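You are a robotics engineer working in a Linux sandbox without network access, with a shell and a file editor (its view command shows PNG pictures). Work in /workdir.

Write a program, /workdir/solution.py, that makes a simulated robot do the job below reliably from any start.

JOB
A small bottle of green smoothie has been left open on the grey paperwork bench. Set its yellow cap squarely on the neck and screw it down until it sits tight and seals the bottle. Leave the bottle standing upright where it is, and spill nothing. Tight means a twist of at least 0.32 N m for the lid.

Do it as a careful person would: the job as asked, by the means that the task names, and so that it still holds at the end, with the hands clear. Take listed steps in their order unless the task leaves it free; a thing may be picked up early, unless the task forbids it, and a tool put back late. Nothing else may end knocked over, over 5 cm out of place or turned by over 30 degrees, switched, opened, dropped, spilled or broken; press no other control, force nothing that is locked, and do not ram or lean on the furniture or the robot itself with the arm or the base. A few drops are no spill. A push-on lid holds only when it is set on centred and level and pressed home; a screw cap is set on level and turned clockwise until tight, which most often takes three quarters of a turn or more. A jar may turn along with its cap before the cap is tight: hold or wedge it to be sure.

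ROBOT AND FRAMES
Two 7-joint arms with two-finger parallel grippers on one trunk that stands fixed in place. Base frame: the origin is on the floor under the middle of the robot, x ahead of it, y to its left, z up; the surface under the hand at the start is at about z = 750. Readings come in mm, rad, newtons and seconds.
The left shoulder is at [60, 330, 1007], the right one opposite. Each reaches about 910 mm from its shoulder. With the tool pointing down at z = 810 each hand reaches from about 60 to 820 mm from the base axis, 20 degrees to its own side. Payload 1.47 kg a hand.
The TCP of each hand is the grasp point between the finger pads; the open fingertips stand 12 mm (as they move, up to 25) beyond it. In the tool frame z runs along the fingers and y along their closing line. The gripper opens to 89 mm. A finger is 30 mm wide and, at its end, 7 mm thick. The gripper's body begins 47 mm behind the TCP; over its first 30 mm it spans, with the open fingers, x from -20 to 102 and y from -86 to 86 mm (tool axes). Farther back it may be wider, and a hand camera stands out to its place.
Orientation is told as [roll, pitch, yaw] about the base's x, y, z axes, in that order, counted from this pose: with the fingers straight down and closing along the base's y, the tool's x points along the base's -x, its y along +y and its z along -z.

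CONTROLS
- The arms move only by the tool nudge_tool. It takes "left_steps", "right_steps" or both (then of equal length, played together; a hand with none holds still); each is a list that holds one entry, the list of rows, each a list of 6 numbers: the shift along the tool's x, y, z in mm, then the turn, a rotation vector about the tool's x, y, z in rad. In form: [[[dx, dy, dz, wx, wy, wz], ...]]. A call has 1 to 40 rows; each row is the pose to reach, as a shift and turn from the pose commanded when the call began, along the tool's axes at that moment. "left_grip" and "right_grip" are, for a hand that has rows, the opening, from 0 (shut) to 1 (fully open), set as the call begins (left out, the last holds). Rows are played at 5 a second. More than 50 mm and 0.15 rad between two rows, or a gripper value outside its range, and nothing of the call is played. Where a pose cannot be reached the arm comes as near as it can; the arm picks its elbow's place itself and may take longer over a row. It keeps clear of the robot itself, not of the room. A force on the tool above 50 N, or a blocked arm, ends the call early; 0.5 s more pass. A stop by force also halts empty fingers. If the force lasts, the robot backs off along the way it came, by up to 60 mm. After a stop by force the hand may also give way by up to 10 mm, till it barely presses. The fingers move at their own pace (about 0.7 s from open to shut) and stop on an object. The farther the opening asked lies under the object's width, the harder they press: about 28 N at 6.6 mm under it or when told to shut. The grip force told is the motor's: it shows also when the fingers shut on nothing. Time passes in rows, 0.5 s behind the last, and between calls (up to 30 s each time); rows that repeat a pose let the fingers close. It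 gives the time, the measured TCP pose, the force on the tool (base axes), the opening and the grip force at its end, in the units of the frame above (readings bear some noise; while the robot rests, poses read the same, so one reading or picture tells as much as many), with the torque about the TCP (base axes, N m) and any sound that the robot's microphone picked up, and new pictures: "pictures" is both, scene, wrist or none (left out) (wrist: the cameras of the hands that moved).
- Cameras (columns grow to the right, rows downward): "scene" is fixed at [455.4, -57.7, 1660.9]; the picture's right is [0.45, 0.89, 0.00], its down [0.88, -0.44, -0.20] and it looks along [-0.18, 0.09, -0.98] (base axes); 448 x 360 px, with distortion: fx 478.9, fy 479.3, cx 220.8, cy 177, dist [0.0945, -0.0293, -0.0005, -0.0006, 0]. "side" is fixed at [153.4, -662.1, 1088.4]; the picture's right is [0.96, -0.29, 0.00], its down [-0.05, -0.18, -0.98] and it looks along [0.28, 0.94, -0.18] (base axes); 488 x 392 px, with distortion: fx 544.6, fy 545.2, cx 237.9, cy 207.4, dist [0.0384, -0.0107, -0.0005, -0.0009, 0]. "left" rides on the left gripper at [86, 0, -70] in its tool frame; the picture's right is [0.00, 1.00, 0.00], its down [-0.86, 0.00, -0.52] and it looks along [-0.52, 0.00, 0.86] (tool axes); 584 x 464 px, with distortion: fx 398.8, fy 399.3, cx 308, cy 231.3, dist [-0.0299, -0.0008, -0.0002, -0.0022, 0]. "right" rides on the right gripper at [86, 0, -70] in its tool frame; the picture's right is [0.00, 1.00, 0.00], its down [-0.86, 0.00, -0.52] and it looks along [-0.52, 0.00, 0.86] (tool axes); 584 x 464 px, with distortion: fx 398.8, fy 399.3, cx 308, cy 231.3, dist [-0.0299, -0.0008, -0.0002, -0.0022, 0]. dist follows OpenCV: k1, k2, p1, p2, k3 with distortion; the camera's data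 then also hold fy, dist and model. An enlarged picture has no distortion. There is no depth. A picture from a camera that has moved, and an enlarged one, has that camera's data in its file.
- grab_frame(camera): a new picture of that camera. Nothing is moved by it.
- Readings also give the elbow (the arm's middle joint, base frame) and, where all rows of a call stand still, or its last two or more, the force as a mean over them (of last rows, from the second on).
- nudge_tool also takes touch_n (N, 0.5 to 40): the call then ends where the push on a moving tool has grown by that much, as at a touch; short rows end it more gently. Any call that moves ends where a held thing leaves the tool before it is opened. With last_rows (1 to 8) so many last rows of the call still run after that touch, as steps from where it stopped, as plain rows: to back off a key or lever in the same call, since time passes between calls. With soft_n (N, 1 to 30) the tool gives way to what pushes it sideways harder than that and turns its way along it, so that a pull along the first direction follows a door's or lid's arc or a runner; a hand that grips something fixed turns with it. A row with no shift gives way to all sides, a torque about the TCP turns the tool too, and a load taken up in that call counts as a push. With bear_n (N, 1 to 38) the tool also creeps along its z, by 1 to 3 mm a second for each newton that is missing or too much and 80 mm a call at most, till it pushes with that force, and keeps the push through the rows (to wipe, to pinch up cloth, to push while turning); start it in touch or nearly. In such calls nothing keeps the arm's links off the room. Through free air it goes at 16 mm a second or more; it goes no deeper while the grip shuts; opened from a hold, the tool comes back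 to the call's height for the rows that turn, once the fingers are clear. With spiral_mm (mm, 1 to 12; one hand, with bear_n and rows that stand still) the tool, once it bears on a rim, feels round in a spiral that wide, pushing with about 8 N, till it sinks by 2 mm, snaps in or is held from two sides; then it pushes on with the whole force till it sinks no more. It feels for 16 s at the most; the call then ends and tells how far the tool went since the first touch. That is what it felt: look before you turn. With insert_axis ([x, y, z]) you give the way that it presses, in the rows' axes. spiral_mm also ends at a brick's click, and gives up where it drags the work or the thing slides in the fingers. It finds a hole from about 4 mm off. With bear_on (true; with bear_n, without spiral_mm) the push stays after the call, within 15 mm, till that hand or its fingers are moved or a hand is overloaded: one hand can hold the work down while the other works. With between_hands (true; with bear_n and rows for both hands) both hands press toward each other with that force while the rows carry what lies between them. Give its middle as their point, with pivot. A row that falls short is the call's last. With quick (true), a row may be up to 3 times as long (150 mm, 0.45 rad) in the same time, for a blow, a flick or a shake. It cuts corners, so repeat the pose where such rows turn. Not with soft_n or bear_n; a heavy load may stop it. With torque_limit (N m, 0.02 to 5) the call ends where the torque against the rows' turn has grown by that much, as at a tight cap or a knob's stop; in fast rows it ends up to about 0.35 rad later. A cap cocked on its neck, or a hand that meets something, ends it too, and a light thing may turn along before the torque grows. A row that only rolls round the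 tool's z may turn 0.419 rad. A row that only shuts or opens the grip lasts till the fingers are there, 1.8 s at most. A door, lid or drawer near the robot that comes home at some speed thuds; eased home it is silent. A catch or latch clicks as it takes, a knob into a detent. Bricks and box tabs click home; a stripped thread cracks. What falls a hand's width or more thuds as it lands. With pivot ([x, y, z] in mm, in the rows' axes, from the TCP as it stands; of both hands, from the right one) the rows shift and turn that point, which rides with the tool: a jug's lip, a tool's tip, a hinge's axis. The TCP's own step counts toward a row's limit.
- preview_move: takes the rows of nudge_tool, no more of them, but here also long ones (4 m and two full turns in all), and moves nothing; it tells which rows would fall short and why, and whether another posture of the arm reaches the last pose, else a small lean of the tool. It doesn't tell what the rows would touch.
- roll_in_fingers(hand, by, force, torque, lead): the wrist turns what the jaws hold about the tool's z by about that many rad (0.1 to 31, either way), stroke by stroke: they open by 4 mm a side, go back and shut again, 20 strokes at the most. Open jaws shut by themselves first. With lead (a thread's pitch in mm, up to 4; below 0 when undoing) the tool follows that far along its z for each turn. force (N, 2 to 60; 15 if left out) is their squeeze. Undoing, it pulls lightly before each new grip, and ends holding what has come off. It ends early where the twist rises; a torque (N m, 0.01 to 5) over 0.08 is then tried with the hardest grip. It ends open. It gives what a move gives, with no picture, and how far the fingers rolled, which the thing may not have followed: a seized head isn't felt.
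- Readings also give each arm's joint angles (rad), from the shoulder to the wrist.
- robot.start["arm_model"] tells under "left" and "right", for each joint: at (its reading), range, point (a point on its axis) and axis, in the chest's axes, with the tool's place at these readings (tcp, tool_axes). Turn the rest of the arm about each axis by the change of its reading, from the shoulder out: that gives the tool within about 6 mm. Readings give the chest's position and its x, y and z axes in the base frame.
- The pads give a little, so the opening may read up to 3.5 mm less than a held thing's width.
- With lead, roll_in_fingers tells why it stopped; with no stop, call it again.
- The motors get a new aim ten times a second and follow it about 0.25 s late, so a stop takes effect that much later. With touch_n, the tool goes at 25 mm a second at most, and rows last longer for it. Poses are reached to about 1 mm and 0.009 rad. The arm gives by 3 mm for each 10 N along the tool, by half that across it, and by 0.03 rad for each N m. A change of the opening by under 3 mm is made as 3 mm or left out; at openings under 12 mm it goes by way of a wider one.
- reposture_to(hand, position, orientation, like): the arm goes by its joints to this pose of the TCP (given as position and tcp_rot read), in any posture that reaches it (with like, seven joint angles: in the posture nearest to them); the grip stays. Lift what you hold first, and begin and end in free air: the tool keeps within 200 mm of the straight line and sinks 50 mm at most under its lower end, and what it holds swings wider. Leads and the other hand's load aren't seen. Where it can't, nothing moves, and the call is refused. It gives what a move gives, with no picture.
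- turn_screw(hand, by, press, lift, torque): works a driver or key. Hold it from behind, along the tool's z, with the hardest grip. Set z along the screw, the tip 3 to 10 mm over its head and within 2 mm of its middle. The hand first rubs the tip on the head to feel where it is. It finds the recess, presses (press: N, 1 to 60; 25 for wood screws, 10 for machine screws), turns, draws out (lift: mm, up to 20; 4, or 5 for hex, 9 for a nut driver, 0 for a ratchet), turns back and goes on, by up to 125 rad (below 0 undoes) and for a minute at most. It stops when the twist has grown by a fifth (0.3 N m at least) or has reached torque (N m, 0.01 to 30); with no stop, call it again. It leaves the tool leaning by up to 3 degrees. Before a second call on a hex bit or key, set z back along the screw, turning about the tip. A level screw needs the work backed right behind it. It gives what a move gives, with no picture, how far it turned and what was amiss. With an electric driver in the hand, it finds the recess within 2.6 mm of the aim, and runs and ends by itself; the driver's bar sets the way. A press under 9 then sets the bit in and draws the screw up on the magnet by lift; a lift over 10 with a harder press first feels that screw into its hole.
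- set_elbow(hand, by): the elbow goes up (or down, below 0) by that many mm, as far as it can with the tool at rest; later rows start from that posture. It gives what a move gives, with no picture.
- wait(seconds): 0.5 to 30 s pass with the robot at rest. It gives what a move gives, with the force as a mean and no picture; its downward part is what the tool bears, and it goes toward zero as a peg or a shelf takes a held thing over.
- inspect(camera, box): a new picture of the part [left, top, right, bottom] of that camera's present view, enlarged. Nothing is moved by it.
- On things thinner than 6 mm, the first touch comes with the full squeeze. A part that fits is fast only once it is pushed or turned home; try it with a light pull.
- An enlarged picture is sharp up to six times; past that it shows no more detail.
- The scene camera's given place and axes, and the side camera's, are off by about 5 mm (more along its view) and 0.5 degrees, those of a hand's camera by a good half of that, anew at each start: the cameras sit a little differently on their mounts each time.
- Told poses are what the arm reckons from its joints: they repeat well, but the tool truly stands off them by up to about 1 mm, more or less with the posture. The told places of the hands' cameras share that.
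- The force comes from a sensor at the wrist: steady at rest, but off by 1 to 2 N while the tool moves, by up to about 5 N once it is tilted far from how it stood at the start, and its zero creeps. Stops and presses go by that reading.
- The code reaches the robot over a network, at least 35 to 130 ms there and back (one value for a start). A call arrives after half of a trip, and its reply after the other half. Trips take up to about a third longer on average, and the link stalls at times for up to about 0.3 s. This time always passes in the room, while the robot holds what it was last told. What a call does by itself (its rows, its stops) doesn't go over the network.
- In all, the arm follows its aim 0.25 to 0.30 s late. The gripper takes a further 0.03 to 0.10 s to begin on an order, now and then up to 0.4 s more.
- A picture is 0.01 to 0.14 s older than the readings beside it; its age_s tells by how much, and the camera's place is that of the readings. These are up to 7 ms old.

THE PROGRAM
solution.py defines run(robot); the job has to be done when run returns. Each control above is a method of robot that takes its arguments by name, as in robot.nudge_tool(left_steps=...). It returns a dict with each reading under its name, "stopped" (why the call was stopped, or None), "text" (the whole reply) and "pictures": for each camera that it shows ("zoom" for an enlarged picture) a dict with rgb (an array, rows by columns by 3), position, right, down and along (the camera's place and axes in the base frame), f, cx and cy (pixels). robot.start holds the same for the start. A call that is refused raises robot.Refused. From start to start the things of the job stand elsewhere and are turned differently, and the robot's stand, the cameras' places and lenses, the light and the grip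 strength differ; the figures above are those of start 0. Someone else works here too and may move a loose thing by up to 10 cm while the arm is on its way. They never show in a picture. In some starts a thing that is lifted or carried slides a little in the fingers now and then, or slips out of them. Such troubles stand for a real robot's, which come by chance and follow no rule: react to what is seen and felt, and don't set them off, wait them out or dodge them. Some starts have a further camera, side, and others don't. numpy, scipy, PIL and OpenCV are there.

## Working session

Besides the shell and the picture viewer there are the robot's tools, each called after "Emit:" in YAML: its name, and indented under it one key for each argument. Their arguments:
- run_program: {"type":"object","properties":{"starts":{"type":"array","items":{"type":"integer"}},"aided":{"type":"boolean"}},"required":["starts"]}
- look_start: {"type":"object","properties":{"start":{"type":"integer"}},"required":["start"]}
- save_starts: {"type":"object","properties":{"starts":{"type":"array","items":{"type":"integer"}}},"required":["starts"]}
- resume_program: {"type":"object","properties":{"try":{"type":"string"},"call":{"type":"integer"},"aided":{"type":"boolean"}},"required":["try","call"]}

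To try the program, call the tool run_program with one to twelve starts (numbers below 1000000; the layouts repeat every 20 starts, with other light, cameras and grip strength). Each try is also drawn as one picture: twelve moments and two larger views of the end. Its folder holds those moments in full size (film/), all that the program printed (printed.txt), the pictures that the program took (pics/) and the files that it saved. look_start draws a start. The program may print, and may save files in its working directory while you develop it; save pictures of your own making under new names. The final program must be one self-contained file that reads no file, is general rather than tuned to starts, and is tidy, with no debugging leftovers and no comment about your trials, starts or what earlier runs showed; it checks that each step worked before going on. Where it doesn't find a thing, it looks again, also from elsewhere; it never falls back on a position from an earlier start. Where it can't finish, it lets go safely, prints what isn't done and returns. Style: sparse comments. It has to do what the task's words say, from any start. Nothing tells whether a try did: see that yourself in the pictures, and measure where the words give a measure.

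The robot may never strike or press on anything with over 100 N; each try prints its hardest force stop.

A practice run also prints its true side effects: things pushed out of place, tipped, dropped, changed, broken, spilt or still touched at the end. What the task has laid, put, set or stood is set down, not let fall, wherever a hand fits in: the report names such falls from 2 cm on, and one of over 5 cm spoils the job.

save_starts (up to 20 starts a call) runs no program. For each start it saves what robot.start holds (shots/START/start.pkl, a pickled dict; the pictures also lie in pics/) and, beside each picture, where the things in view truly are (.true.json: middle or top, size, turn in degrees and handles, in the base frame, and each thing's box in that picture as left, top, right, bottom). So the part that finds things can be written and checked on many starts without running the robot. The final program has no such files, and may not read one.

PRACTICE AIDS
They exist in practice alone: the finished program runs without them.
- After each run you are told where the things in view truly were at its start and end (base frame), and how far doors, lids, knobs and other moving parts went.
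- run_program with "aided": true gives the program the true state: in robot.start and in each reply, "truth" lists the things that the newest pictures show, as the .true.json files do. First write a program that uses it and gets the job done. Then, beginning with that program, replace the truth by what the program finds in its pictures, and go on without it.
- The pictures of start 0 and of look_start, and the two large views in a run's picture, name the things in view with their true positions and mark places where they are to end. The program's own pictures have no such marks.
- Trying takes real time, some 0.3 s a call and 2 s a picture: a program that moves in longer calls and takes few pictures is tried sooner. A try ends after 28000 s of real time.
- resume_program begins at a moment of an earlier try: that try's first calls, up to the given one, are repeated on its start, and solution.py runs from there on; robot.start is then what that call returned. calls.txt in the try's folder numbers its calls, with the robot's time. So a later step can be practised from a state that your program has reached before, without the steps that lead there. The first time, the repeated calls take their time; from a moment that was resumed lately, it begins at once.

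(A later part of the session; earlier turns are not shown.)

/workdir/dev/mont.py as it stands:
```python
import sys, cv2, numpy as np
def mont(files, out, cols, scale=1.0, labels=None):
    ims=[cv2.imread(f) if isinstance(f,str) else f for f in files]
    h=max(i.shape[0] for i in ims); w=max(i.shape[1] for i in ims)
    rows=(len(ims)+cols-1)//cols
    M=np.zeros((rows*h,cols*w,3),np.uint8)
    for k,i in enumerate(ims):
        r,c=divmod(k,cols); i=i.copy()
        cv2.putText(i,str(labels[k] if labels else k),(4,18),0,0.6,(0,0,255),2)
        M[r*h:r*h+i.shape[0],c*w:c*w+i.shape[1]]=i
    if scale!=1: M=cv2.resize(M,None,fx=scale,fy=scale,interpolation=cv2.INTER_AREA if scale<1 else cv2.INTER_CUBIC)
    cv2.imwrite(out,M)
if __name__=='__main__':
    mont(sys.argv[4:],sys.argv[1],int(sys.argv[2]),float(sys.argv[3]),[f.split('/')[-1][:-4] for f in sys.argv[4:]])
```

View /workdir/dev/m_scene.png

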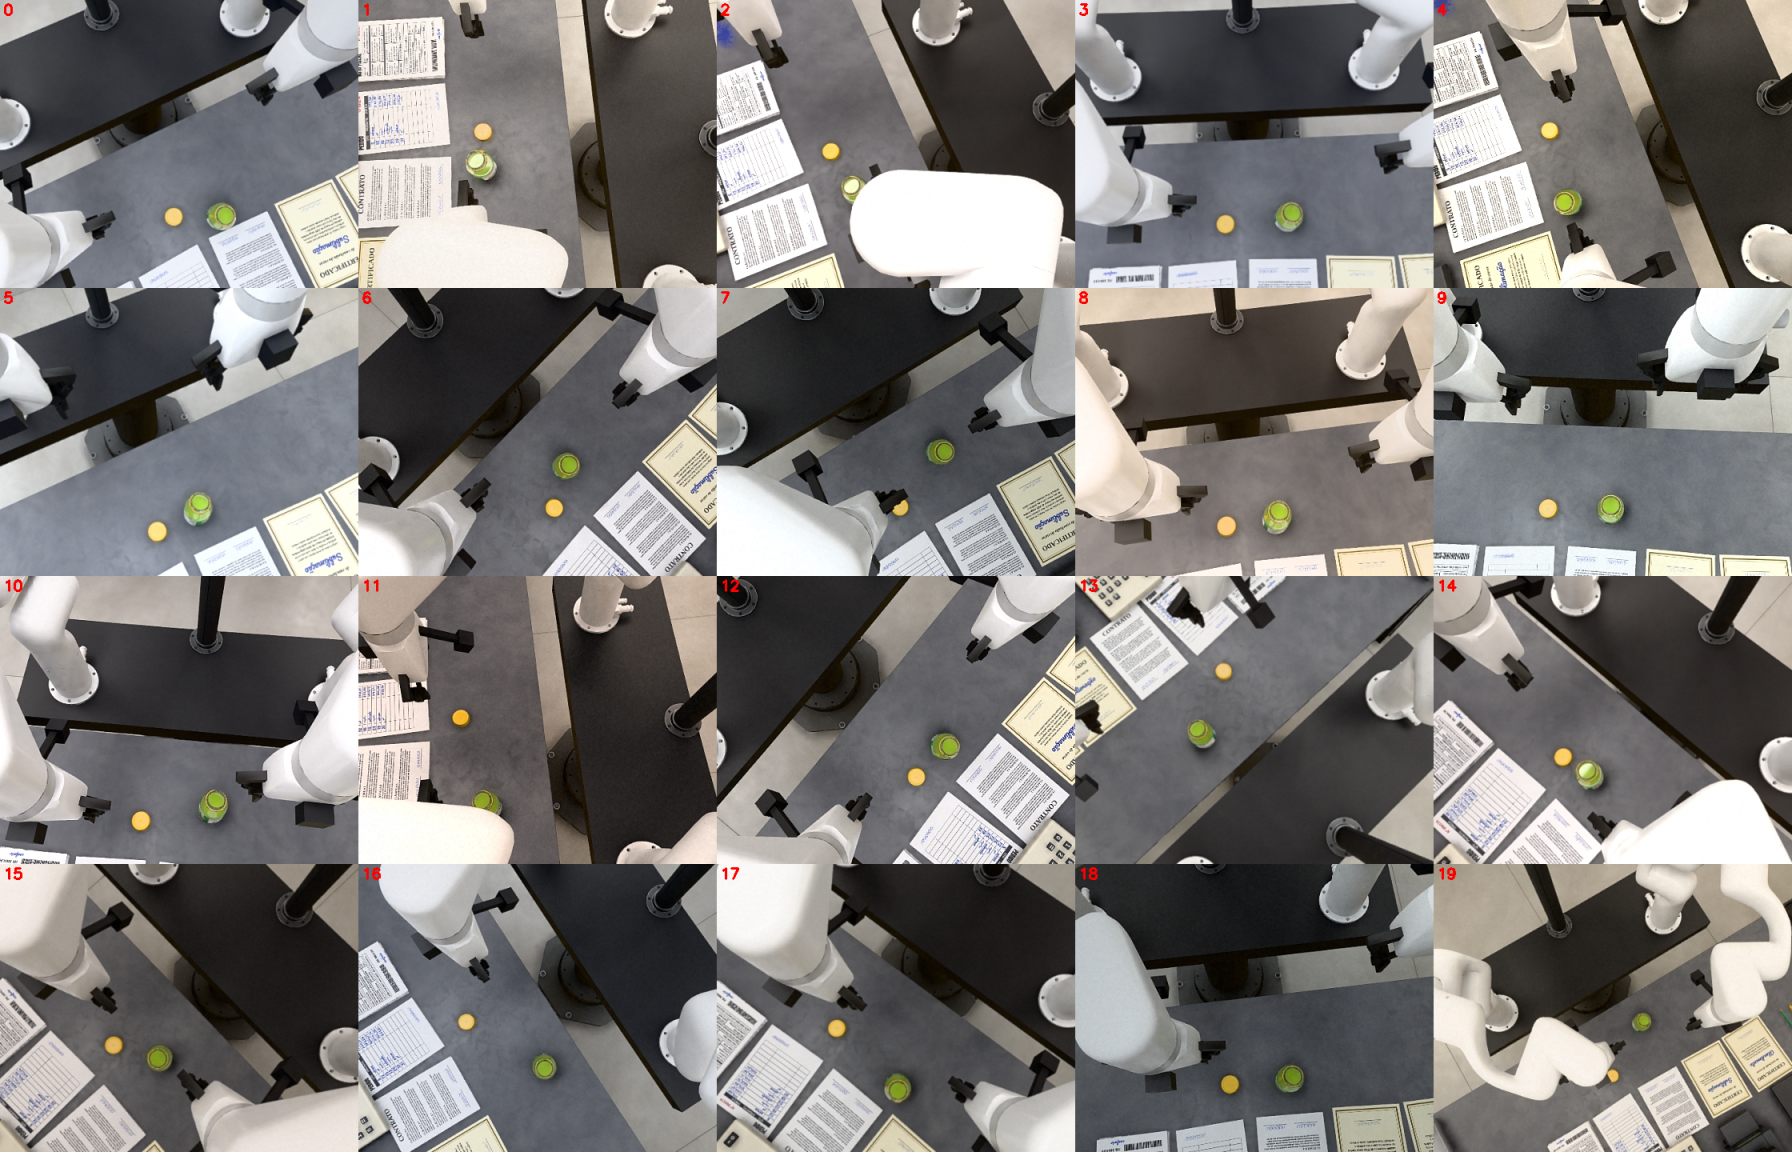

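View /workdir/dev/m_side.png

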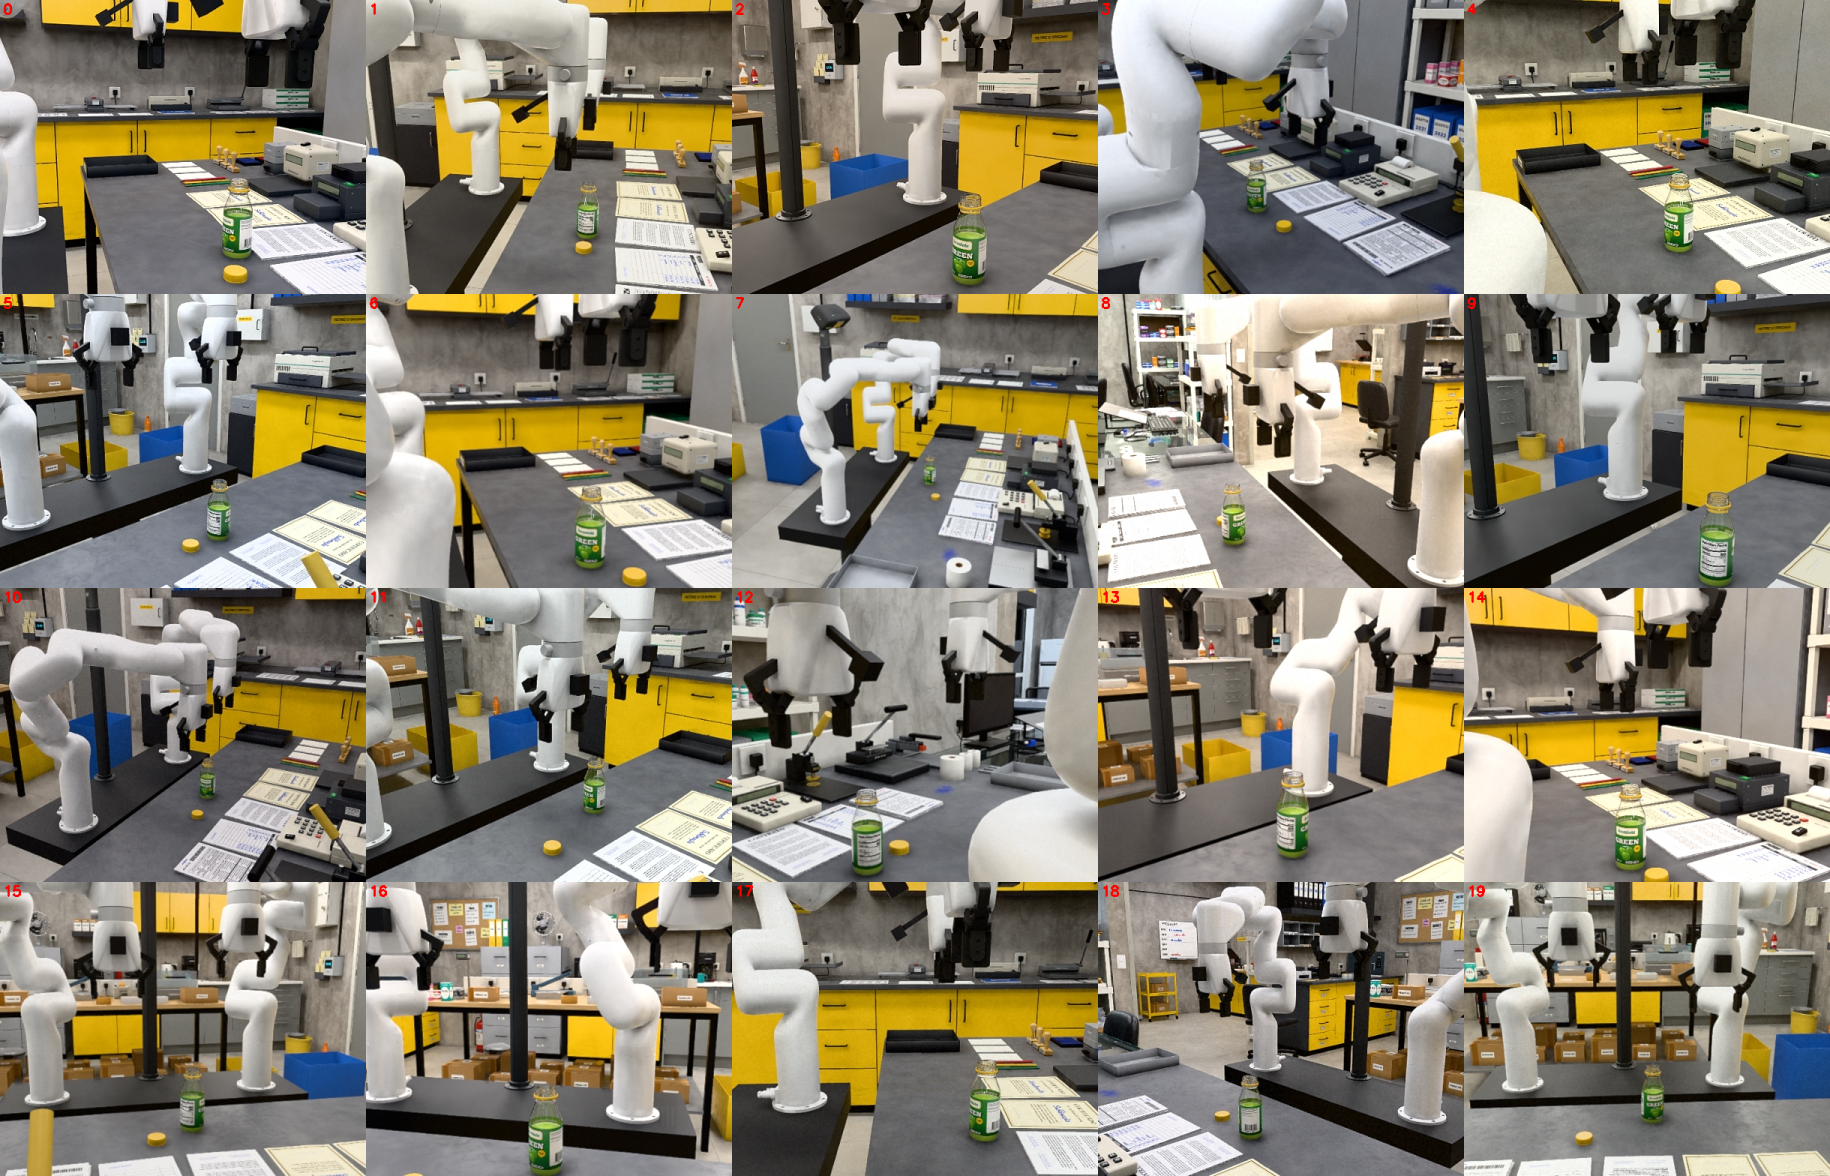

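View /workdir/dev/m_left.png

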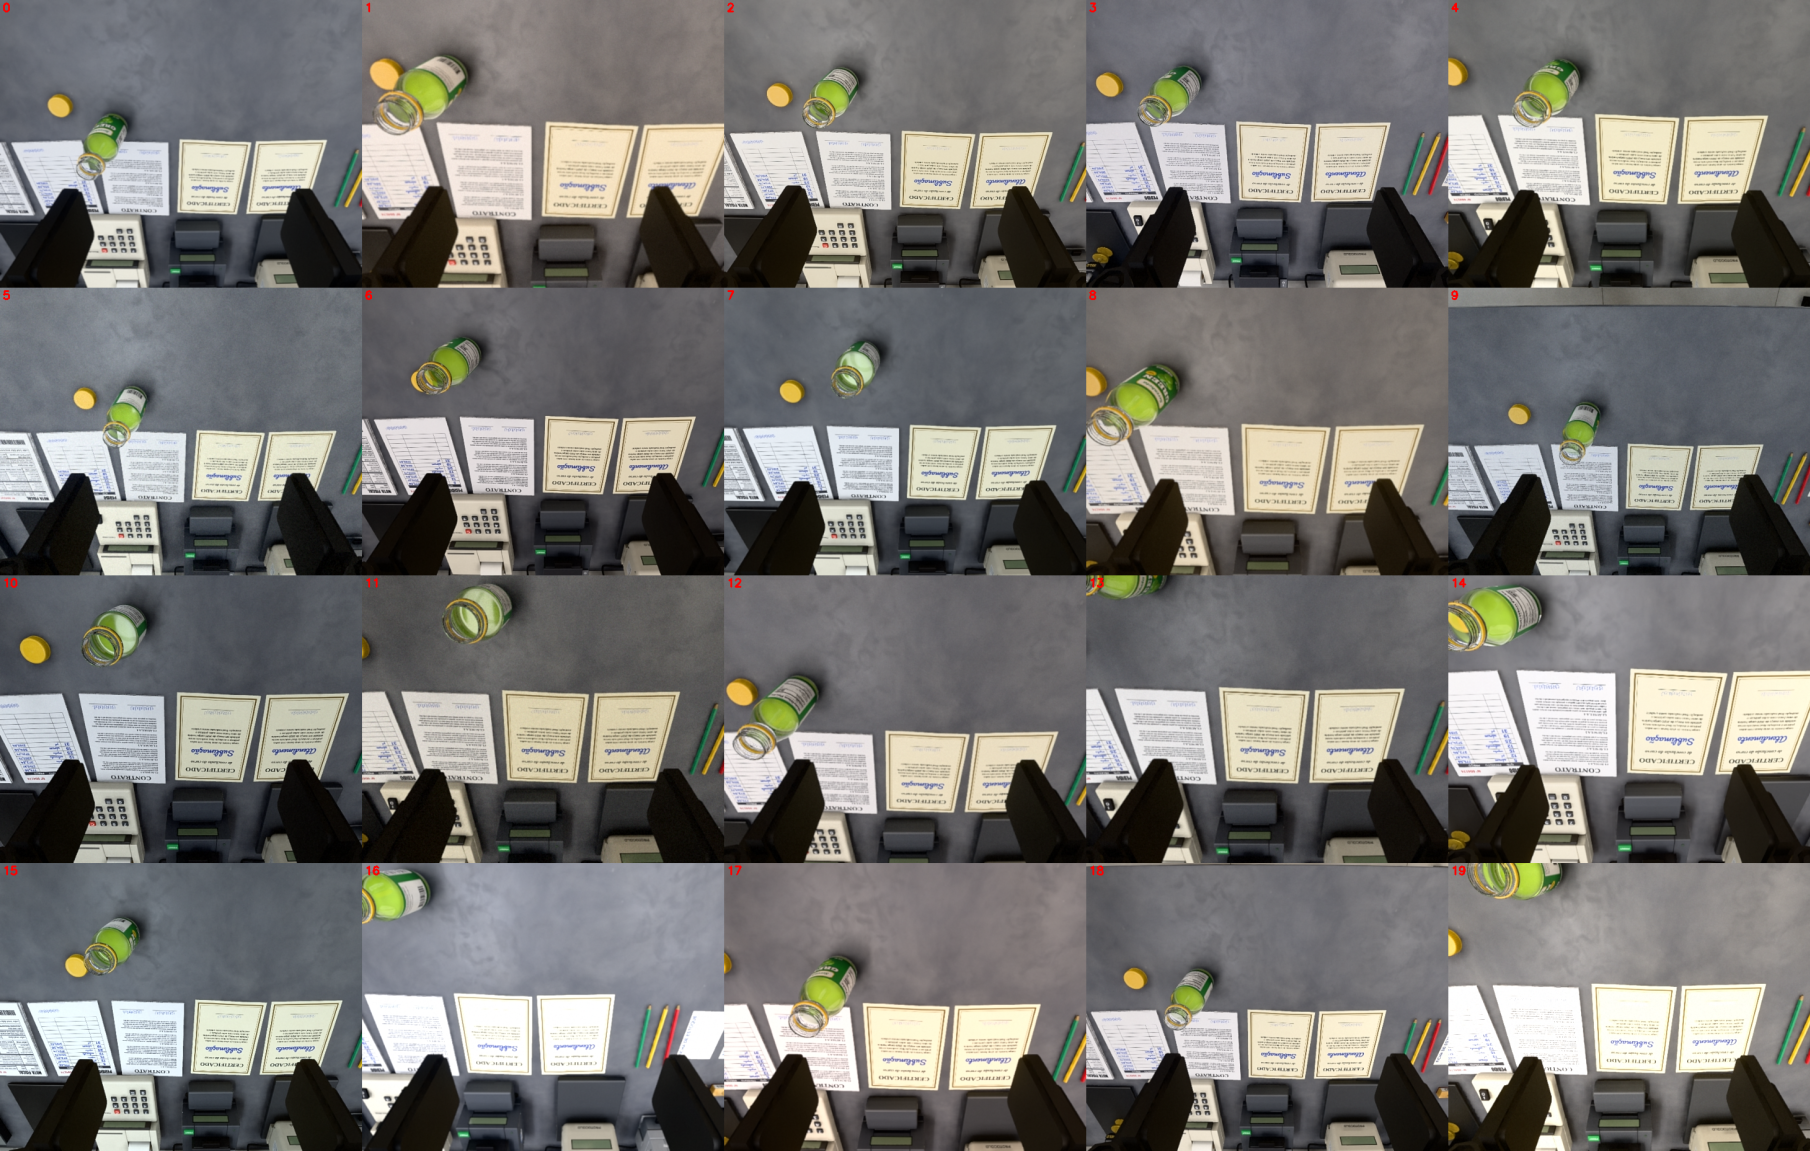

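```bash
cd /workdir; python3 -c "
import sys,json,cv2; sys.path.insert(0,'dev')
from mont import mont
ims=[]
for s,c in ((2,'side'),(9,'side'),(12,'side'),(14,'side'),(1,'left'),(11,'left')):
    j=json.load(open(f'shots/{s}/pics/000_{c}.true.json'))
    b=[t for t in j['things'] if t['name']=='smoothie bottle'][0]['box']
    im=cv2.imread(f'shots/{s}/pics/000_{c}.png')
    cx,cy=(b[0]+b[2])//2,(b[1]+b[3])//2
    im=cv2.copyMakeBorder(im,100,100,100,100,0)
    ims.append(cv2.resize(im[cy+100-70:cy+100+70,cx+100-70:cx+100+70],None,fx=3.5,fy=3.5,interpolation=cv2.INTER_CUBIC))
mont(ims,'dev/z.png',3)
"
python3 - <<'E'
import pickle, numpy as np
for s in range(20):
    d=pickle.load(open(f'/workdir/shots/{s}/start.pkl','rb'))
    p=d['pictures']['right']
    print(s,d['left_joint angles'],d['right_joint angles'],p['rgb'].shape,p['f'],p['cx'],p['cy'],p['dist'])
E
```

```text
0 [0.908, -0.538, -0.3, 2.073, -0.15, 1.587, -2.498] [1.382, -0.571, -0.773, 2.028, -0.389, 1.548, -2.438] (464, 584, 3) 398.8 308.0 231.3 [-0.0299 -0.0008 -0.0002 -0.0022  0.    ]
1 [0.689, -0.258, -0.248, 2.115, -0.066, 1.276, -2.676] [1.381, -0.609, -0.819, 2.183, -0.436, 1.419, -2.41] (464, 584, 3) 398.8 308.0 231.3 [-0.0299 -0.0008 -0.0002 -0.0022  0.    ]
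2 [0.944, -0.389, -0.29, 1.979, -0.108, 1.534, -2.463] [1.618, -0.59, -0.937, 1.838, -0.468, 1.67, -2.421] (464, 584, 3) 398.8 308.0 231.3 [-0.0299 -0.0008 -0.0002 -0.0022  0.    ]
3 [0.607, -0.463, -0.265, 2.051, -0.117, 1.538, -2.768] [1.445, -0.394, -0.867, 2.075, -0.305, 1.34, -2.452] (464, 584, 3) 398.8 308.0 231.3 [-0.0299 -0.0008 -0.0002 -0.0022  0.    ]
4 [1.391, -0.489, -0.796, 2.025, -0.346, 1.478, -2.452] [0.976, -0.368, -0.311, 1.937, -0.11, 1.557, -2.454] (464, 584, 3) 398.8 308.0 231.3 [-0.0299 -0.0008 -0.0002 -0.0022  0.    ]
5 [0.674, -0.258, -0.037, 1.833, -0.009, 1.567, -2.505] [1.134, -0.675, -0.438, 2.058, -0.272, 1.707, -2.391] (464, 584, 3) 398.8 308.0 231.3 [-0.0299 -0.0008 -0.0002 -0.0022  0.    ]
6 [0.71, -0.344, -0.103, 1.944, -0.035, 1.541, -2.527] [1.105, -0.716, -0.422, 2.096, -0.276, 1.712, -2.403] (464, 584, 3) 398.8 308.0 231.3 [-0.0299 -0.0008 -0.0002 -0.0022  0.    ]
7 [1.112, -0.541, -0.428, 2.025, -0.215, 1.618, -2.412] [0.991, -0.314, -0.307, 1.913, -0.093, 1.527, -2.438] (464, 584, 3) 398.8 308.0 231.3 [-0.0299 -0.0008 -0.0002 -0.0022  0.    ]
8 [1.436, -0.684, -0.853, 2.204, -0.501, 1.445, -2.363] [1.468, -0.351, -0.878, 2.025, -0.274, 1.354, -2.461] (464, 584, 3) 398.8 308.0 231.3 [-0.0299 -0.0008 -0.0002 -0.0022  0.    ]
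9 [1.112, -0.59, -0.426, 2.028, -0.232, 1.658, -2.412] [0.965, -0.328, -0.291, 1.918, -0.093, 1.539, -2.45] (464, 584, 3) 398.8 308.0 231.3 [-0.0299 -0.0008 -0.0002 -0.0022  0.    ]
10 [0.944, -0.401, -0.302, 2.11, -0.119, 1.417, -2.457] [1.41, -0.553, -0.829, 2.122, -0.403, 1.428, -2.417] (464, 584, 3) 398.8 308.0 231.3 [-0.0299 -0.0008 -0.0002 -0.0022  0.    ]
11 [0.922, -0.429, -0.555, 2.091, -0.223, 1.426, -2.702] [0.501, 0.023, 0.105, 1.808, -0.002, 1.312, -2.534] (464, 584, 3) 398.8 308.0 231.3 [-0.0299 -0.0008 -0.0002 -0.0022  0.    ]
12 [0.66, -0.387, -0.283, 2.206, -0.11, 1.312, -2.719] [1.422, -0.527, -0.827, 2.082, -0.384, 1.443, -2.423] (464, 584, 3) 398.8 308.0 231.3 [-0.0299 -0.0008 -0.0002 -0.0022  0.    ]
13 [1.408, -0.843, -0.796, 2.224, -0.565, 1.581, -2.335] [0.709, -0.215, -0.042, 1.813, -0.009, 1.543, -2.473] (464, 584, 3) 398.8 308.0 231.3 [-0.0299 -0.0008 -0.0002 -0.0022  0.    ]
14 [0.688, -0.269, -0.251, 2.119, -0.07, 1.285, -2.677] [1.114, -0.499, -0.428, 2.035, -0.201, 1.567, -2.409] (464, 584, 3) 398.8 308.0 231.3 [-0.0299 -0.0008 -0.0002 -0.0022  0.    ]
15 [0.983, -0.461, -0.333, 2.009, -0.147, 1.571, -2.459] [0.995, -0.41, -0.34, 2.101, -0.134, 1.433, -2.442] (464, 584, 3) 398.8 308.0 231.3 [-0.0299 -0.0008 -0.0002 -0.0022  0.    ]
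16 [-1.244, -0.553, 0.771, 1.993, 0.375, 1.566, 2.587] [0.744, -0.236, -0.072, 2.005, -0.017, 1.374, -2.464] (464, 584, 3) 398.8 308.0 231.3 [-0.0299 -0.0008 -0.0002 -0.0022  0.    ]
17 [1.159, -0.665, -0.679, 2.239, -0.401, 1.459, -2.503] [0.67, -0.204, 0.003, 1.878, 0.0, 1.468, -2.466] (464, 584, 3) 398.8 308.0 231.3 [-0.0299 -0.0008 -0.0002 -0.0022  0.    ]
18 [1.237, -0.752, -0.628, 2.007, -0.424, 1.763, -2.482] [0.475, -0.038, 0.084, 1.897, 0.003, 1.283, -2.581] (464, 584, 3) 398.8 308.0 231.3 [-0.0299 -0.0008 -0.0002 -0.0022  0.    ]
19 [1.023, -0.379, -0.546, 2.075, -0.195, 1.4, -2.595] [1.023, -0.368, -0.344, 1.95, -0.124, 1.541, -2.436] (464, 584, 3) 398.8 308.0 231.3 [-0.0299 -0.0008 -0.0002 -0.0022  0.    ]
```

View /workdir/dev/z.png

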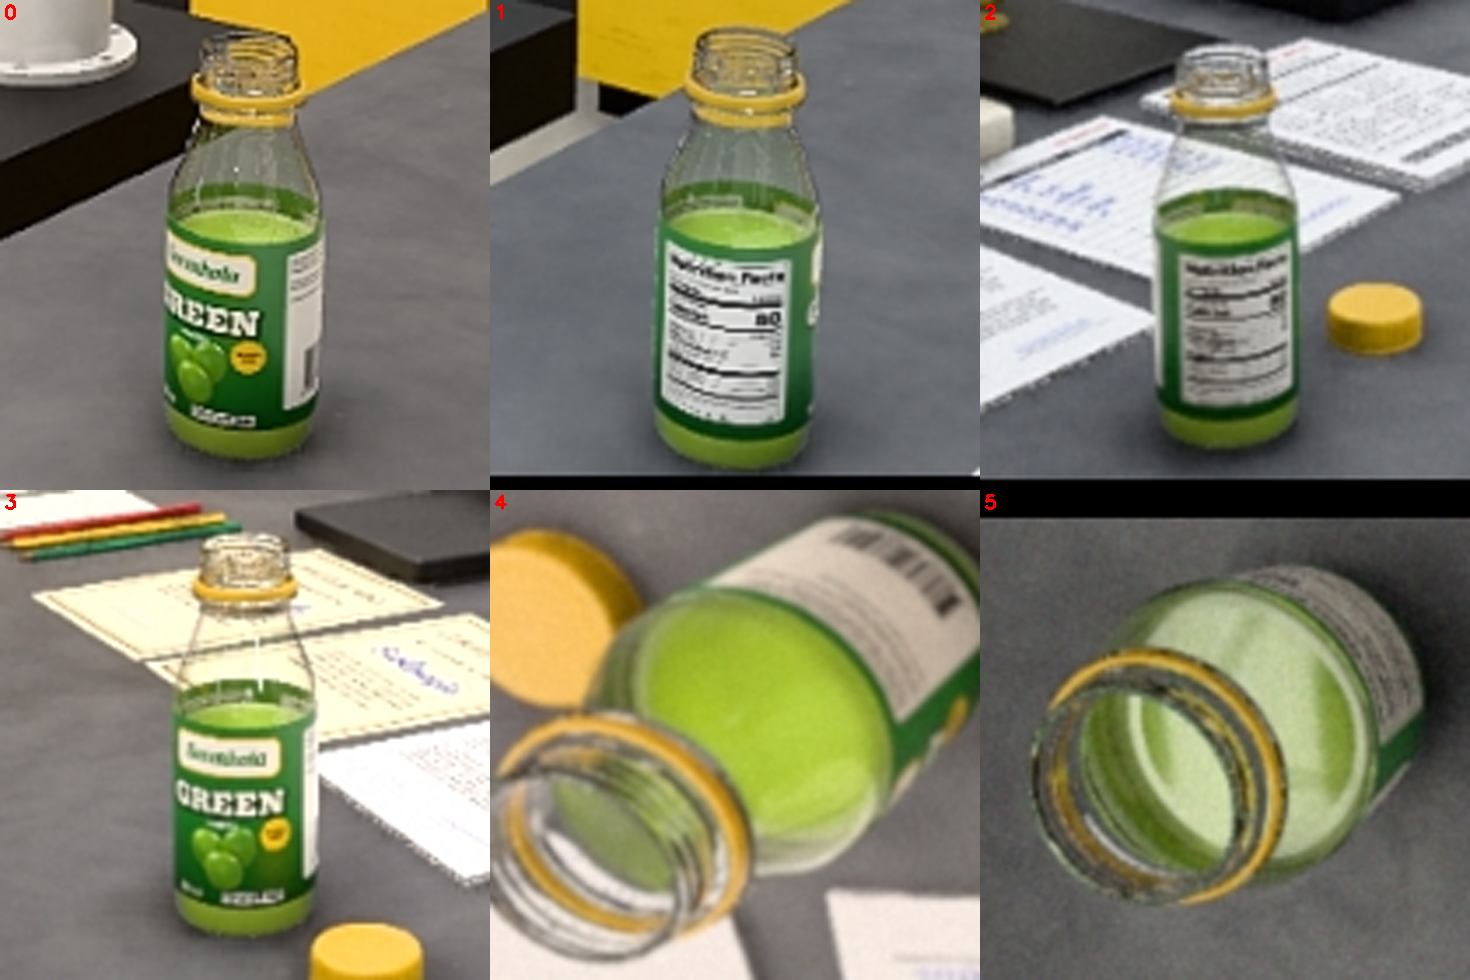

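```bash
cd /workdir; cat > dev/kin.py <<'E'
import pickle, numpy as np
from scipy.spatial.transform import Rotation as Ro
from scipy.optimize import least_squares
class Arm:
    def __init__(s,start,h):
        m=start['arm_model'][h]; s.m=m
        s.at=np.array(m['at']); s.rng=np.array(m['range']); s.pt=np.array(m['point'])+start['chest position']; s.ax=np.array(m['axis'])
        s.ax/=np.linalg.norm(s.ax,axis=1)[:,None]
        s.tcp=np.array(m['tcp'])+start['chest position']; s.R=np.array(m['tool_axes']).T
    def fk(s,q):
        R=np.eye(3); t=np.zeros(3); pts=[]
        for i in range(7):
            pts.append(R@s.pt[i]+t)
            r=Ro.from_rotvec(s.ax[i]*(q[i]-s.at[i])).as_matrix()
            t=R@(s.pt[i]-r@s.pt[i])+t; R=R@r
        return R@s.tcp+t,R@s.R,np.array(pts)
    def ik(s,p,R,q0,w=0.002):
        def f(q):
            a,b,_=s.fk(q); return np.r_[(a-p)/100,Ro.from_matrix(b@R.T).as_rotvec(),w*(q-q0)]
        r=least_squares(f,np.clip(q0,s.rng[:,0]+.01,s.rng[:,1]-.01),bounds=(s.rng[:,0],s.rng[:,1]))
        return r.x,np.linalg.norm(r.fun[:6])
def side(head,tilt=0):
    z=np.array([np.cos(head)*np.cos(tilt),np.sin(head)*np.cos(tilt),-np.sin(tilt)])
    y=np.array([np.sin(head),-np.cos(head),0]); x=np.cross(y,z)
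    return np.c_[x,y,z]
if __name__=='__main__':
    np.set_printoptions(precision=2,suppress=True,linewidth=200)
    st=pickle.load(open('shots/0/start.pkl','rb')); A=Arm(st,'left')
    print(side(-np.pi/2))
    for b in ((420,50),(300,90),(500,-20),(385,185)):
      for hd in (-60,-75,-90,-105):
        R=side(np.radians(hd),0.05); p=np.array([*b,820.])
        sols=[]
        rs=np.random.RandomState(0)
        for k in range(12):
            q0=np.array([0.2,0.3,0,2.3,0,1,0])+rs.randn(7)*[.6,.4,.6,.3,1.5,.8,2]
            q,e=A.ik(p,R,q0)
            if e<1e-3: sols.append(q)
        print(b,hd,len(sols))
        for q in sols[:3]:
            pts=A.fk(q)[2]; print('   ',q,pts[3].round(),pts[5].round())
E
python3 dev/kin.py
```

```text
[[ 0. -1.  0.]
 [ 0. -0. -1.]
 [ 1.  0. -0.]]
(420, 50) -60 11
    [-0.06  0.46  0.31  2.69  2.32  1.42  3.05] [ 236.  325. 1247.] [304. 264. 908.]
    [ 0.62  0.45 -0.29  2.72  2.45  1.61 -3.05] [ 210.  242. 1249.] [293. 257. 908.]
    [ 0.62  0.45 -0.29  2.72  2.45  1.61 -3.05] [ 210.  242. 1249.] [293. 257. 908.]
(420, 50) -75 12
    [-0.9   0.91  0.99  2.51  1.72  0.8   3.05] [ 249.  497. 1164.] [363. 286. 908.]
    [ 0.31  0.49 -0.14  2.56  2.02  1.54 -3.03] [ 237.  280. 1241.] [349. 282. 908.]
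    [ 0.15  0.49  0.02  2.56  1.98  1.47 -3.05] [ 242.  302. 1241.] [351. 283. 908.]
(420, 50) -90 11
    [ 0.14  0.56 -0.03  2.37  1.67  1.52 -2.94] [ 259.  304. 1226.] [404. 293. 907.]
    [-0.53  0.69  0.64  2.37  1.47  1.14 -2.94] [ 265.  415. 1205.] [405. 293. 907.]
    [-0.41  1.19  0.45  2.05 -1.8  -1.1   0.04] [ 335.  424. 1073.] [423. 300. 757.]
(420, 50) -105 11
    [ 0.01  0.66  0.09  2.16  1.37  1.53 -2.82] [ 282.  322. 1205.] [460. 291. 904.]
    [-0.37  0.74  0.49  2.18  1.21  1.3  -2.77] [ 284.  390. 1193.] [456. 292. 903.]
    [-0.16  1.2   0.28  1.73 -1.96 -1.35  0.3 ] [ 350.  361. 1065.] [507. 286. 760.]
(300, 90) -60 12
    [ 0.22  0.4  -0.05  3.04  2.25  1.73  2.92] [ 219.  297. 1256.] [193. 309. 906.]
    [ 1.15  0.54 -0.65  3.09  2.61  2.02 -3.05] [ 166.  172. 1236.] [173. 297. 908.]
    [ 1.15  0.54 -0.65  3.09  2.61  2.02 -3.05] [ 166.  172. 1236.] [173. 297. 908.]
(300, 90) -75 12
    [ 1.85 -0.95 -2.11  2.87  1.57  0.71  2.89] [ 172.  562. 1155.] [255. 329. 906.]
    [ 1.17  0.7  -0.91  2.94  2.17  2.11 -3.05] [ 182.  149. 1210.] [231. 323. 908.]
    [ 1.17  0.7  -0.91  2.94  2.17  2.11 -3.05] [ 182.  149. 1210.] [231. 323. 908.]
(300, 90) -90 11
    [ 1.17  0.88 -1.02  2.76  1.9   2.25 -3.05] [ 196.  122. 1172.] [293. 333. 908.]
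    [-1.15  0.82  0.99  2.76  1.24  0.85 -3.05] [ 196.  526. 1185.] [293. 333. 908.]
    [-0.63  1.16  0.38  2.5  -1.86 -1.02 -0.33] [ 304.  484. 1079.] [275. 340. 761.]
(300, 90) -105 11
    [-0.1   0.49  0.11  2.55  1.29  1.5  -3.03] [ 244.  343. 1241.] [355. 327. 908.]
    [-0.38  0.52  0.38  2.56  1.23  1.37 -3.  ] [ 242.  383. 1236.] [352. 327. 907.]
    [-0.33  1.09  0.26  2.26 -2.   -1.23 -0.07] [ 332.  408. 1099.] [359. 333. 757.]
(500, -20) -60 12
    [-0.12  0.65  0.52  2.35  2.39  1.17  3.05] [ 275.  329. 1213.] [384. 194. 908.]
    [ 0.73  0.57 -0.27  2.4   2.58  1.44 -2.92] [ 220.  207. 1226.] [364. 182. 906.]
    [ 0.35  0.56  0.08  2.38  2.49  1.33 -3.05] [ 246.  258. 1228.] [373. 187. 908.]
(500, -20) -75 12
    [-0.78  1.33  1.18  2.17  1.66  0.41  3.05] [ 300.  499. 1059.] [443. 216. 908.]
    [ 0.52  0.63 -0.2   2.26  2.19  1.47 -2.86] [ 250.  232. 1214.] [417. 209. 905.]
    [-0.28  0.75  0.61  2.22  1.95  1.05 -3.05] [ 290.  364. 1192.] [431. 213. 908.]
(500, -20) -90 11
    [ 0.33  0.71 -0.09  2.06  1.82  1.48 -2.77] [ 280.  258. 1194.] [472. 223. 903.]
    [-0.43  0.92  0.76  2.06  1.45  0.94 -2.8 ] [ 308.  404. 1154.] [475. 223. 904.]
    [-0.19  1.31  0.48  1.61 -1.77 -1.09  0.32] [ 354.  361. 1039.] [524. 230. 760.]
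(500, -20) -105 11
    [ 0.2   0.83  0.03  1.83  1.5   1.53 -2.65] [ 307.  279. 1166.] [529. 224. 899.]
    [-0.27  0.94  0.59  1.84  1.18  1.19 -2.59] [ 321.  371. 1143.] [524. 225. 897.]
    [ 0.06  1.43  0.27  1.1  -1.89 -1.41  0.66] [356. 298. 998.] [610. 209. 773.]
(385, 185) -60 12
    [ 1.6  -0.91 -2.11  2.79  1.49  0.76  3.03] [ 112.  576. 1167.] [271. 400. 908.]
    [ 0.72  0.67 -0.88  2.84  2.03  2.04 -3.05] [ 244.  222. 1215.] [258. 392. 908.]
    [ 0.72  0.67 -0.88  2.84  2.03  2.04 -3.05] [ 244.  222. 1215.] [258. 392. 908.]
(385, 185) -75 11
    [-0.96  0.55  0.59  2.64  1.37  1.24 -3.05] [ 194.  469. 1233.] [316. 418. 908.]
    [-0.96  0.55  0.59  2.64  1.37  1.24 -3.05] [ 194.  470. 1233.] [316. 418. 908.]
    [-0.72  1.09  0.27  2.38 -1.82 -1.21 -0.23] [ 282.  506. 1099.] [304. 422. 758.]
(385, 185) -90 11
    [-0.29  0.54 -0.01  2.44  1.27  1.58 -2.98] [ 246.  387. 1232.] [373. 428. 907.]
    [-0.55  0.55  0.24  2.45  1.2   1.46 -2.95] [ 234.  422. 1230.] [370. 428. 907.]
    [-0.48  1.08  0.15  2.13 -1.98 -1.38 -0.  ] [ 314.  454. 1100.] [385. 435. 756.]
(385, 185) -105 11
    [-0.36  0.63  0.11  2.25  1.03  1.6  -2.87] [ 262.  400. 1214.] [428. 425. 905.]
    [-0.43  0.63  0.19  2.25  1.    1.57 -2.86] [ 259.  411. 1213.] [427. 425. 905.]
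    [-0.29  1.13  0.06  1.88 -2.11 -1.54  0.15] [ 336.  409. 1085.] [461. 424. 757.]
```

```bash
cd /workdir; cat > dev/base.py <<'E'
import numpy as np, cv2, pickle
from scipy.spatial.transform import Rotation as Ro
np.set_printoptions(precision=2,suppress=True,linewidth=200)
R0=np.diag([-1.,1,-1])
def down(yaw): return Ro.from_euler('z',yaw).as_matrix()@R0
def side(head,tilt=0):
    z=np.array([np.cos(head)*np.cos(tilt),np.sin(head)*np.cos(tilt),-np.sin(tilt)])
    y=np.array([np.sin(head),-np.cos(head),0]); x=np.cross(y,z)
    return np.c_[x,y,z]
def rpy(R):
    import warnings
    with warnings.catch_warnings():
        warnings.simplefilter('ignore')
        return Ro.from_matrix(R@R0).as_euler('xyz').tolist()
class Bot:
    def __init__(s,robot):
        s.robot=robot; s.r=robot.start; s.n=0; s.log=[]; s.truth={}; s.take(robot.start)
    def take(s,r):
        if 'left_position' in r: s.r=r
        t=r.get('truth')
        if t:
            if isinstance(t,dict): t=t.get('things',t)
            for x in t:
                if isinstance(x,dict): s.truth[x['name']]=x
        return r
    def call(s,name,**k):
        r=s.take(getattr(s.robot,name)(**k)); return r
    def pose(s,h): return np.array(s.r[h+'_position']),Ro.from_euler('xyz',s.r[h+'_tcp_rot']).as_matrix()@R0
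    def show(s,h,tag=''):
        r=s.r; print(tag,h,'t',r['clock'],r[h+'_position'],r[h+'_tcp_rot'],'F',r[h+'_contact_force'],'T',r[h+'_wrist_torque'],'w',r[h+'_width'],r[h+'_gripper_force'],'q',r[h+'_joint angles'],r['stopped'])
    def move(s,h,p=None,R=None,grip=None,step=30,turn=.13,hold=0,**k):
        p0,Ra=s.pose(h)
        d=np.zeros(3) if p is None else Ra.T@(np.array(p)-p0)
        w=np.zeros(3) if R is None else Ro.from_matrix(Ra.T@R).as_rotvec()
        n=int(max(1,np.ceil(np.linalg.norm(d)/step),np.ceil(np.linalg.norm(w)/turn))); n=min(n,40-hold)
        rows=[(np.r_[d,w]*(i+1)/n).tolist() for i in range(n)]; rows+=[rows[-1]]*hold
        k[h+'_steps']=[rows]
        if grip is not None: k[h+'_grip']=float(grip)
        return s.call('nudge_tool',**k)
    def snap(s,cam,tag=''):
        r=s.call('grab_frame',camera=cam)
        s.log.append(dict(tag=tag,cam=cam,pic=r['pictures'][cam],r={k:v for k,v in s.r.items() if k not in('pictures',)},truth=dict(s.truth)))
        return r['pictures'][cam]
    def zoom(s,cam,P,half=60):
        c=s.robot.start['pictures'].get(cam)
        if c is None: return
        d=np.array(P)-c['position']; u=c['cx']+c['f']*(d@c['right'])/(d@c['along']); v=c['cy']+c['f']*(d@c['down'])/(d@c['along'])
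        h=half*c['f']/(d@c['along']); H,W=c['rgb'].shape[:2]
        return s.call('inspect',camera=cam,box=[int(max(0,u-h)),int(max(0,v-h)),int(min(W,u+h)),int(min(H,v+h))])
    def save(s): pickle.dump(s.log,open('log.pkl','wb'))
E
cat > dev/e1.py <<'E'
def run(robot):
    b=Bot(robot)
    try: go(b)
    finally: b.save()
def go(b):
    print(type(b.robot.start.get('truth')), str(b.robot.start.get('truth'))[:300])
    B=np.array(b.truth['smoothie bottle']['centre'][:2]); C=np.array(b.truth['lid']['centre'][:2])
    hd=np.radians(-100); R=side(hd,0.04); z=np.array([np.cos(hd),np.sin(hd)])
    r=b.call('reposture_to',hand='left',position=[*(B-z*150),980.],orientation=rpy(R),like=[0,.6,0,2.25,1.45,1.5,-2.85]); print(r['text'])
    b.snap('left','pre high')
    b.move('left',[*(B-z*150),880],R); b.show('left'); b.snap('left','pre mid')
    b.move('left',[*(B-z*100),812],R); b.show('left'); b.snap('left','pre low')
    B=np.array(b.truth['smoothie bottle']['centre'][:2])
    b.move('left',[*(B-z*60),812],R); b.show('left'); b.snap('left','pre low2')
    b.move('left',[*(B-z*5),812],R,step=10,touch_n=5); b.show('left'); b.snap('left','around')
    for w in (62,58,55,52):
        b.move('left',grip=w/89,hold=2); b.show('left',f'close {w}')
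    b.snap('left','held'); b.snap('side'); b.zoom('side',[*B,850],110)
    print(b.truth['smoothie bottle'])
    Rr=down(0)
    b.move('right',[*C,950],Rr); b.snap('right','cap high'); b.show('right')
    C=np.array(b.truth['lid']['centre'][:2])
    b.move('right',[*C,850],Rr,grip=55/89); b.snap('right','cap mid'); b.show('right')
    b.move('right',[*C,800],Rr); b.snap('right','cap low'); b.show('right')
    r=b.move('right',[*C,760],Rr,step=2,touch_n=3); b.show('right','table'); print(r['text'])
    zt=b.pose('right')[0][2]
    b.move('right',[*C,zt+6],Rr); b.snap('right','cap around'); b.show('right')
    b.move('right',grip=34/89,hold=4); b.show('right','closed'); b.snap('right','cap gripped'); b.zoom('side',[*C,790],50)
    b.move('right',[*C,960],Rr); b.show('right'); b.snap('right','lifted')
    b.move('right',[*B,960],Rr); b.show('right'); b.snap('right','over');b.snap('side')
    b.move('right',[*B,930],Rr); b.show('right'); b.snap('right','over2'); b.zoom('side',[*B,900],70)
    print(b.truth['smoothie bottle'],b.truth['lid'])
E
cat dev/base.py dev/e1.py > solution.py
```

```text
(no output)
```

Emit:
run_program:
  starts: [4]
  aided: true

```text
start 4: the program ran to its end; ended at 35 s after 37 calls; force stops 0; side effects: smoothie bottle is still touched; smoothie bottle/cap is still touched; picture: runs/002_start4/film.png
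truly, at the start (base frame, mm): smoothie bottle middle [449.0, 66.0, 824.0], turned -79.0 degrees; lid middle [440.0, -110.0, 757.0], turned 180.0 degrees; training certificate middle [625.0, 180.0, 750.0], its own corners [[524.0, 259.0, 751.0], [517.0, 111.0, 750.0], [726.0, 101.0, 750.0], [734.0, 248.0, 750.0]], 100% lying open; training certificate middle [625.0, 345.0, 750.0], its own corners [[519.0, 416.0, 750.0], [522.0, 268.0, 750.0], [732.0, 273.0, 750.0], [728.0, 421.0, 751.0]], 100% lying open; set of contract pages middle [625.0, 10.0, 752.0], turned -92.0 degrees
truly, at the end (base frame, mm): smoothie bottle middle [449.0, 66.0, 824.0], turned -79.0 degrees; lid middle [449.0, 65.0, 909.0], turned 180.0 degrees; set of contract pages middle [625.0, 10.0, 752.0], turned -92.0 degrees; training certificate middle [625.0, 180.0, 750.0], its own corners [[524.0, 259.0, 751.0], [517.0, 111.0, 750.0], [726.0, 101.0, 750.0], [734.0, 248.0, 750.0]], 100% lying open; set of order forms middle [625.0, -160.0, 752.0], turned -88.0 degrees; printing calculator zero key middle [755.0, -15.0, 785.0], slid to -0.0 (shut 0.0, open 2.0); printing calculator total key middle [755.0, -40.0, 785.0], slid to -0.0 (shut 0.0, open 2.0); training certificate middle [625.0, 345.0, 750.0], its own corners [[519.0, 416.0, 750.0], [522.0, 268.0, 750.0], [732.0, 273.0, 750.0], [728.0, 421.0, 751.0]], 100% lying open; printing calculator one key middle [780.0, -15.0, 785.0], slid to -0.0 (shut 0.0, open 2.0); printing calculator two key middle [780.0, -40.0, 785.0], slid to -0.0 (shut 0.0, open 2.0); label printer print key middle [833.0, 97.0, 838.0], slid to -0.0 (shut 0.0, open 2.0); label printer middle [865.0, 150.0, 792.0], turned -90.0 degrees; set of invoices middle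 [625.0, -330.0, 756.0], turned -90.0 degrees; set of invoices middle [625.0, -330.0, 752.0], turned -92.0 degrees
truly, parts that move: label printer print key slides from 0 (shut) to 2 (open) mm: -0 at the start, -0 to -0 on the way, -0 at the end; printing calculator zero key slides from 0 (shut) to 2 (open) mm: -0 at the start, -0 to -0 on the way, -0 at the end; printing calculator total key slides from 0 (shut) to 2 (open) mm: -0 at the start, -0 to -0 on the way, -0 at the end; printing calculator one key slides from 0 (shut) to 2 (open) mm: -0 at the start, -0 to -0 on the way, -0 at the end; printing calculator two key slides from 0 (shut) to 2 (open) mm: -0 at the start, -0 to -0 on the way, -0 at the end; printing calculator four key slides from 0 (shut) to 2 (open) mm: -0 at the start, -0 to -0 on the way, -0 at the end; printing calculator three key slides from 0 (shut) to 2 (open) mm: -0 at the start, -0 to -0 on the way, -0 at the end; printing calculator five key slides from 0 (shut) to 2 (open) mm: -0 at the start, -0 to -0 on the way, -0 at the end
1] w 54.8 0.0 q [0.887, 0.197, -0.358, 2.356, 0.119, 0.599, -2.71] None
table right t 25.8 [439.7, -110.1, 771.8] [0.002, -0.004, -0.002] F [-0.5, 0.3, 0.3] T [-0.04, -0.06, -0.01] w 54.8 0.1 q [0.911, 0.276, -0.372, 2.363, 0.195, 0.525, -2.756] stopped in row 17 (right hand): the force on the tool changed by as much as was asked; the commanded pose now lies on the row's line, as far along as the tool got
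clock: 25.8
left_position: [450.0, 71.2, 812.3]
left_tcp_rot: [-0.014, 1.531, 1.376]
left_contact_force: [-0.7, -1.0, 1.0]
left_wrist_torque: [0.16, 0.04, 0.17]
left_width: 54.0
left_gripper_force: 7.7
left_joint angles: [-0.166, 0.721, 0.215, 2.121, 1.339, 1.457, -2.808]
left_elbow: [290.0, 357.1, 1193.1]
right_position: [439.7, -110.1, 771.8]
right_tcp_rot: [0.002, -0.004, -0.002]
right_contact_force: [-0.5, 0.3, 0.3]
right_wrist_torque: [-0.04, -0.06, -0.01]
right_width: 54.8
right_gripper_force: 0.1
right_joint angles: [0.911, 0.276, -0.372, 2.363, 0.195, 0.525, -2.756]
right_elbow: [153.2, -242.0, 1276.0]
right joints allow a turn about the tool's z of: [6.283, -0.349]
chest position: [-0.2, -0.1, 1007.2]
chest axes: [[1.0, 0.0, 0.0], [0.0, 1.0, 0.0], [0.0, 0.0, 1.0]]
stopped in row 17 (right hand): the force on the tool changed by as much as was asked; the commanded pose now lies on the row's line, as far along as the tool got
 right t 26.6 [440.4, -110.5, 777.9] [-0.003, 0.007, -0.002] F [0.0, 0.2, -0.2] T [-0.03, 0.0, -0.02] w 54.8 0.1 q [0.909, 0.265, -0.377, 2.351, 0.183, 0.559, -2.751] None
closed right t 28.8 [439.4, -110.0, 777.9] [-0.003, 0.007, -0.002] F [0.0, 0.4, -0.3] T [-0.05, 0.01, -0.01] w 40.4 16.1 q [0.911, 0.264, -0.375, 2.353, 0.182, 0.559, -2.747] None
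 right t 31.1 [439.7, -110.4, 960.2] [0.0, 0.002, -0.002] F [-0.2, 0.0, 0.1] T [-0.01, -0.03, -0.01] w 40.4 16.5 q [0.911, -0.098, -0.375, 2.162, -0.04, 1.072, -2.585] None
 right t 33.1 [448.7, 66.7, 960.4] [0.002, -0.009, 0.007] F [0.2, 0.1, -0.9] T [-0.01, 0.01, -0.01] w 40.4 16.5 q [1.056, 0.297, -0.297, 1.698, 0.089, 1.152, -2.412] None
 right t 34.4 [449.2, 65.5, 929.2] [-0.002, 0.004, -0.002] F [-0.3, 0.3, 0.0] T [-0.05, -0.04, -0.01] w 40.4 16.1 q [1.042, 0.328, -0.284, 1.745, 0.103, 1.087, -2.416] None
{'name': 'smoothie bottle', 'centre': [449.0, 66.0, 824.0], 'size': [56.0, 56.0, 148.0], 'yaw': -79.0, 'tilt': 0, 'foot_top_z': [750.0, 898.0]} {'name': 'lid', 'centre': [449.0, 65.0, 909.0], 'size': [41.0, 41.0, 15.0], 'yaw': 180.0, 'tilt': 0, 'foot_top_z': [901.0, 916.0]}
```

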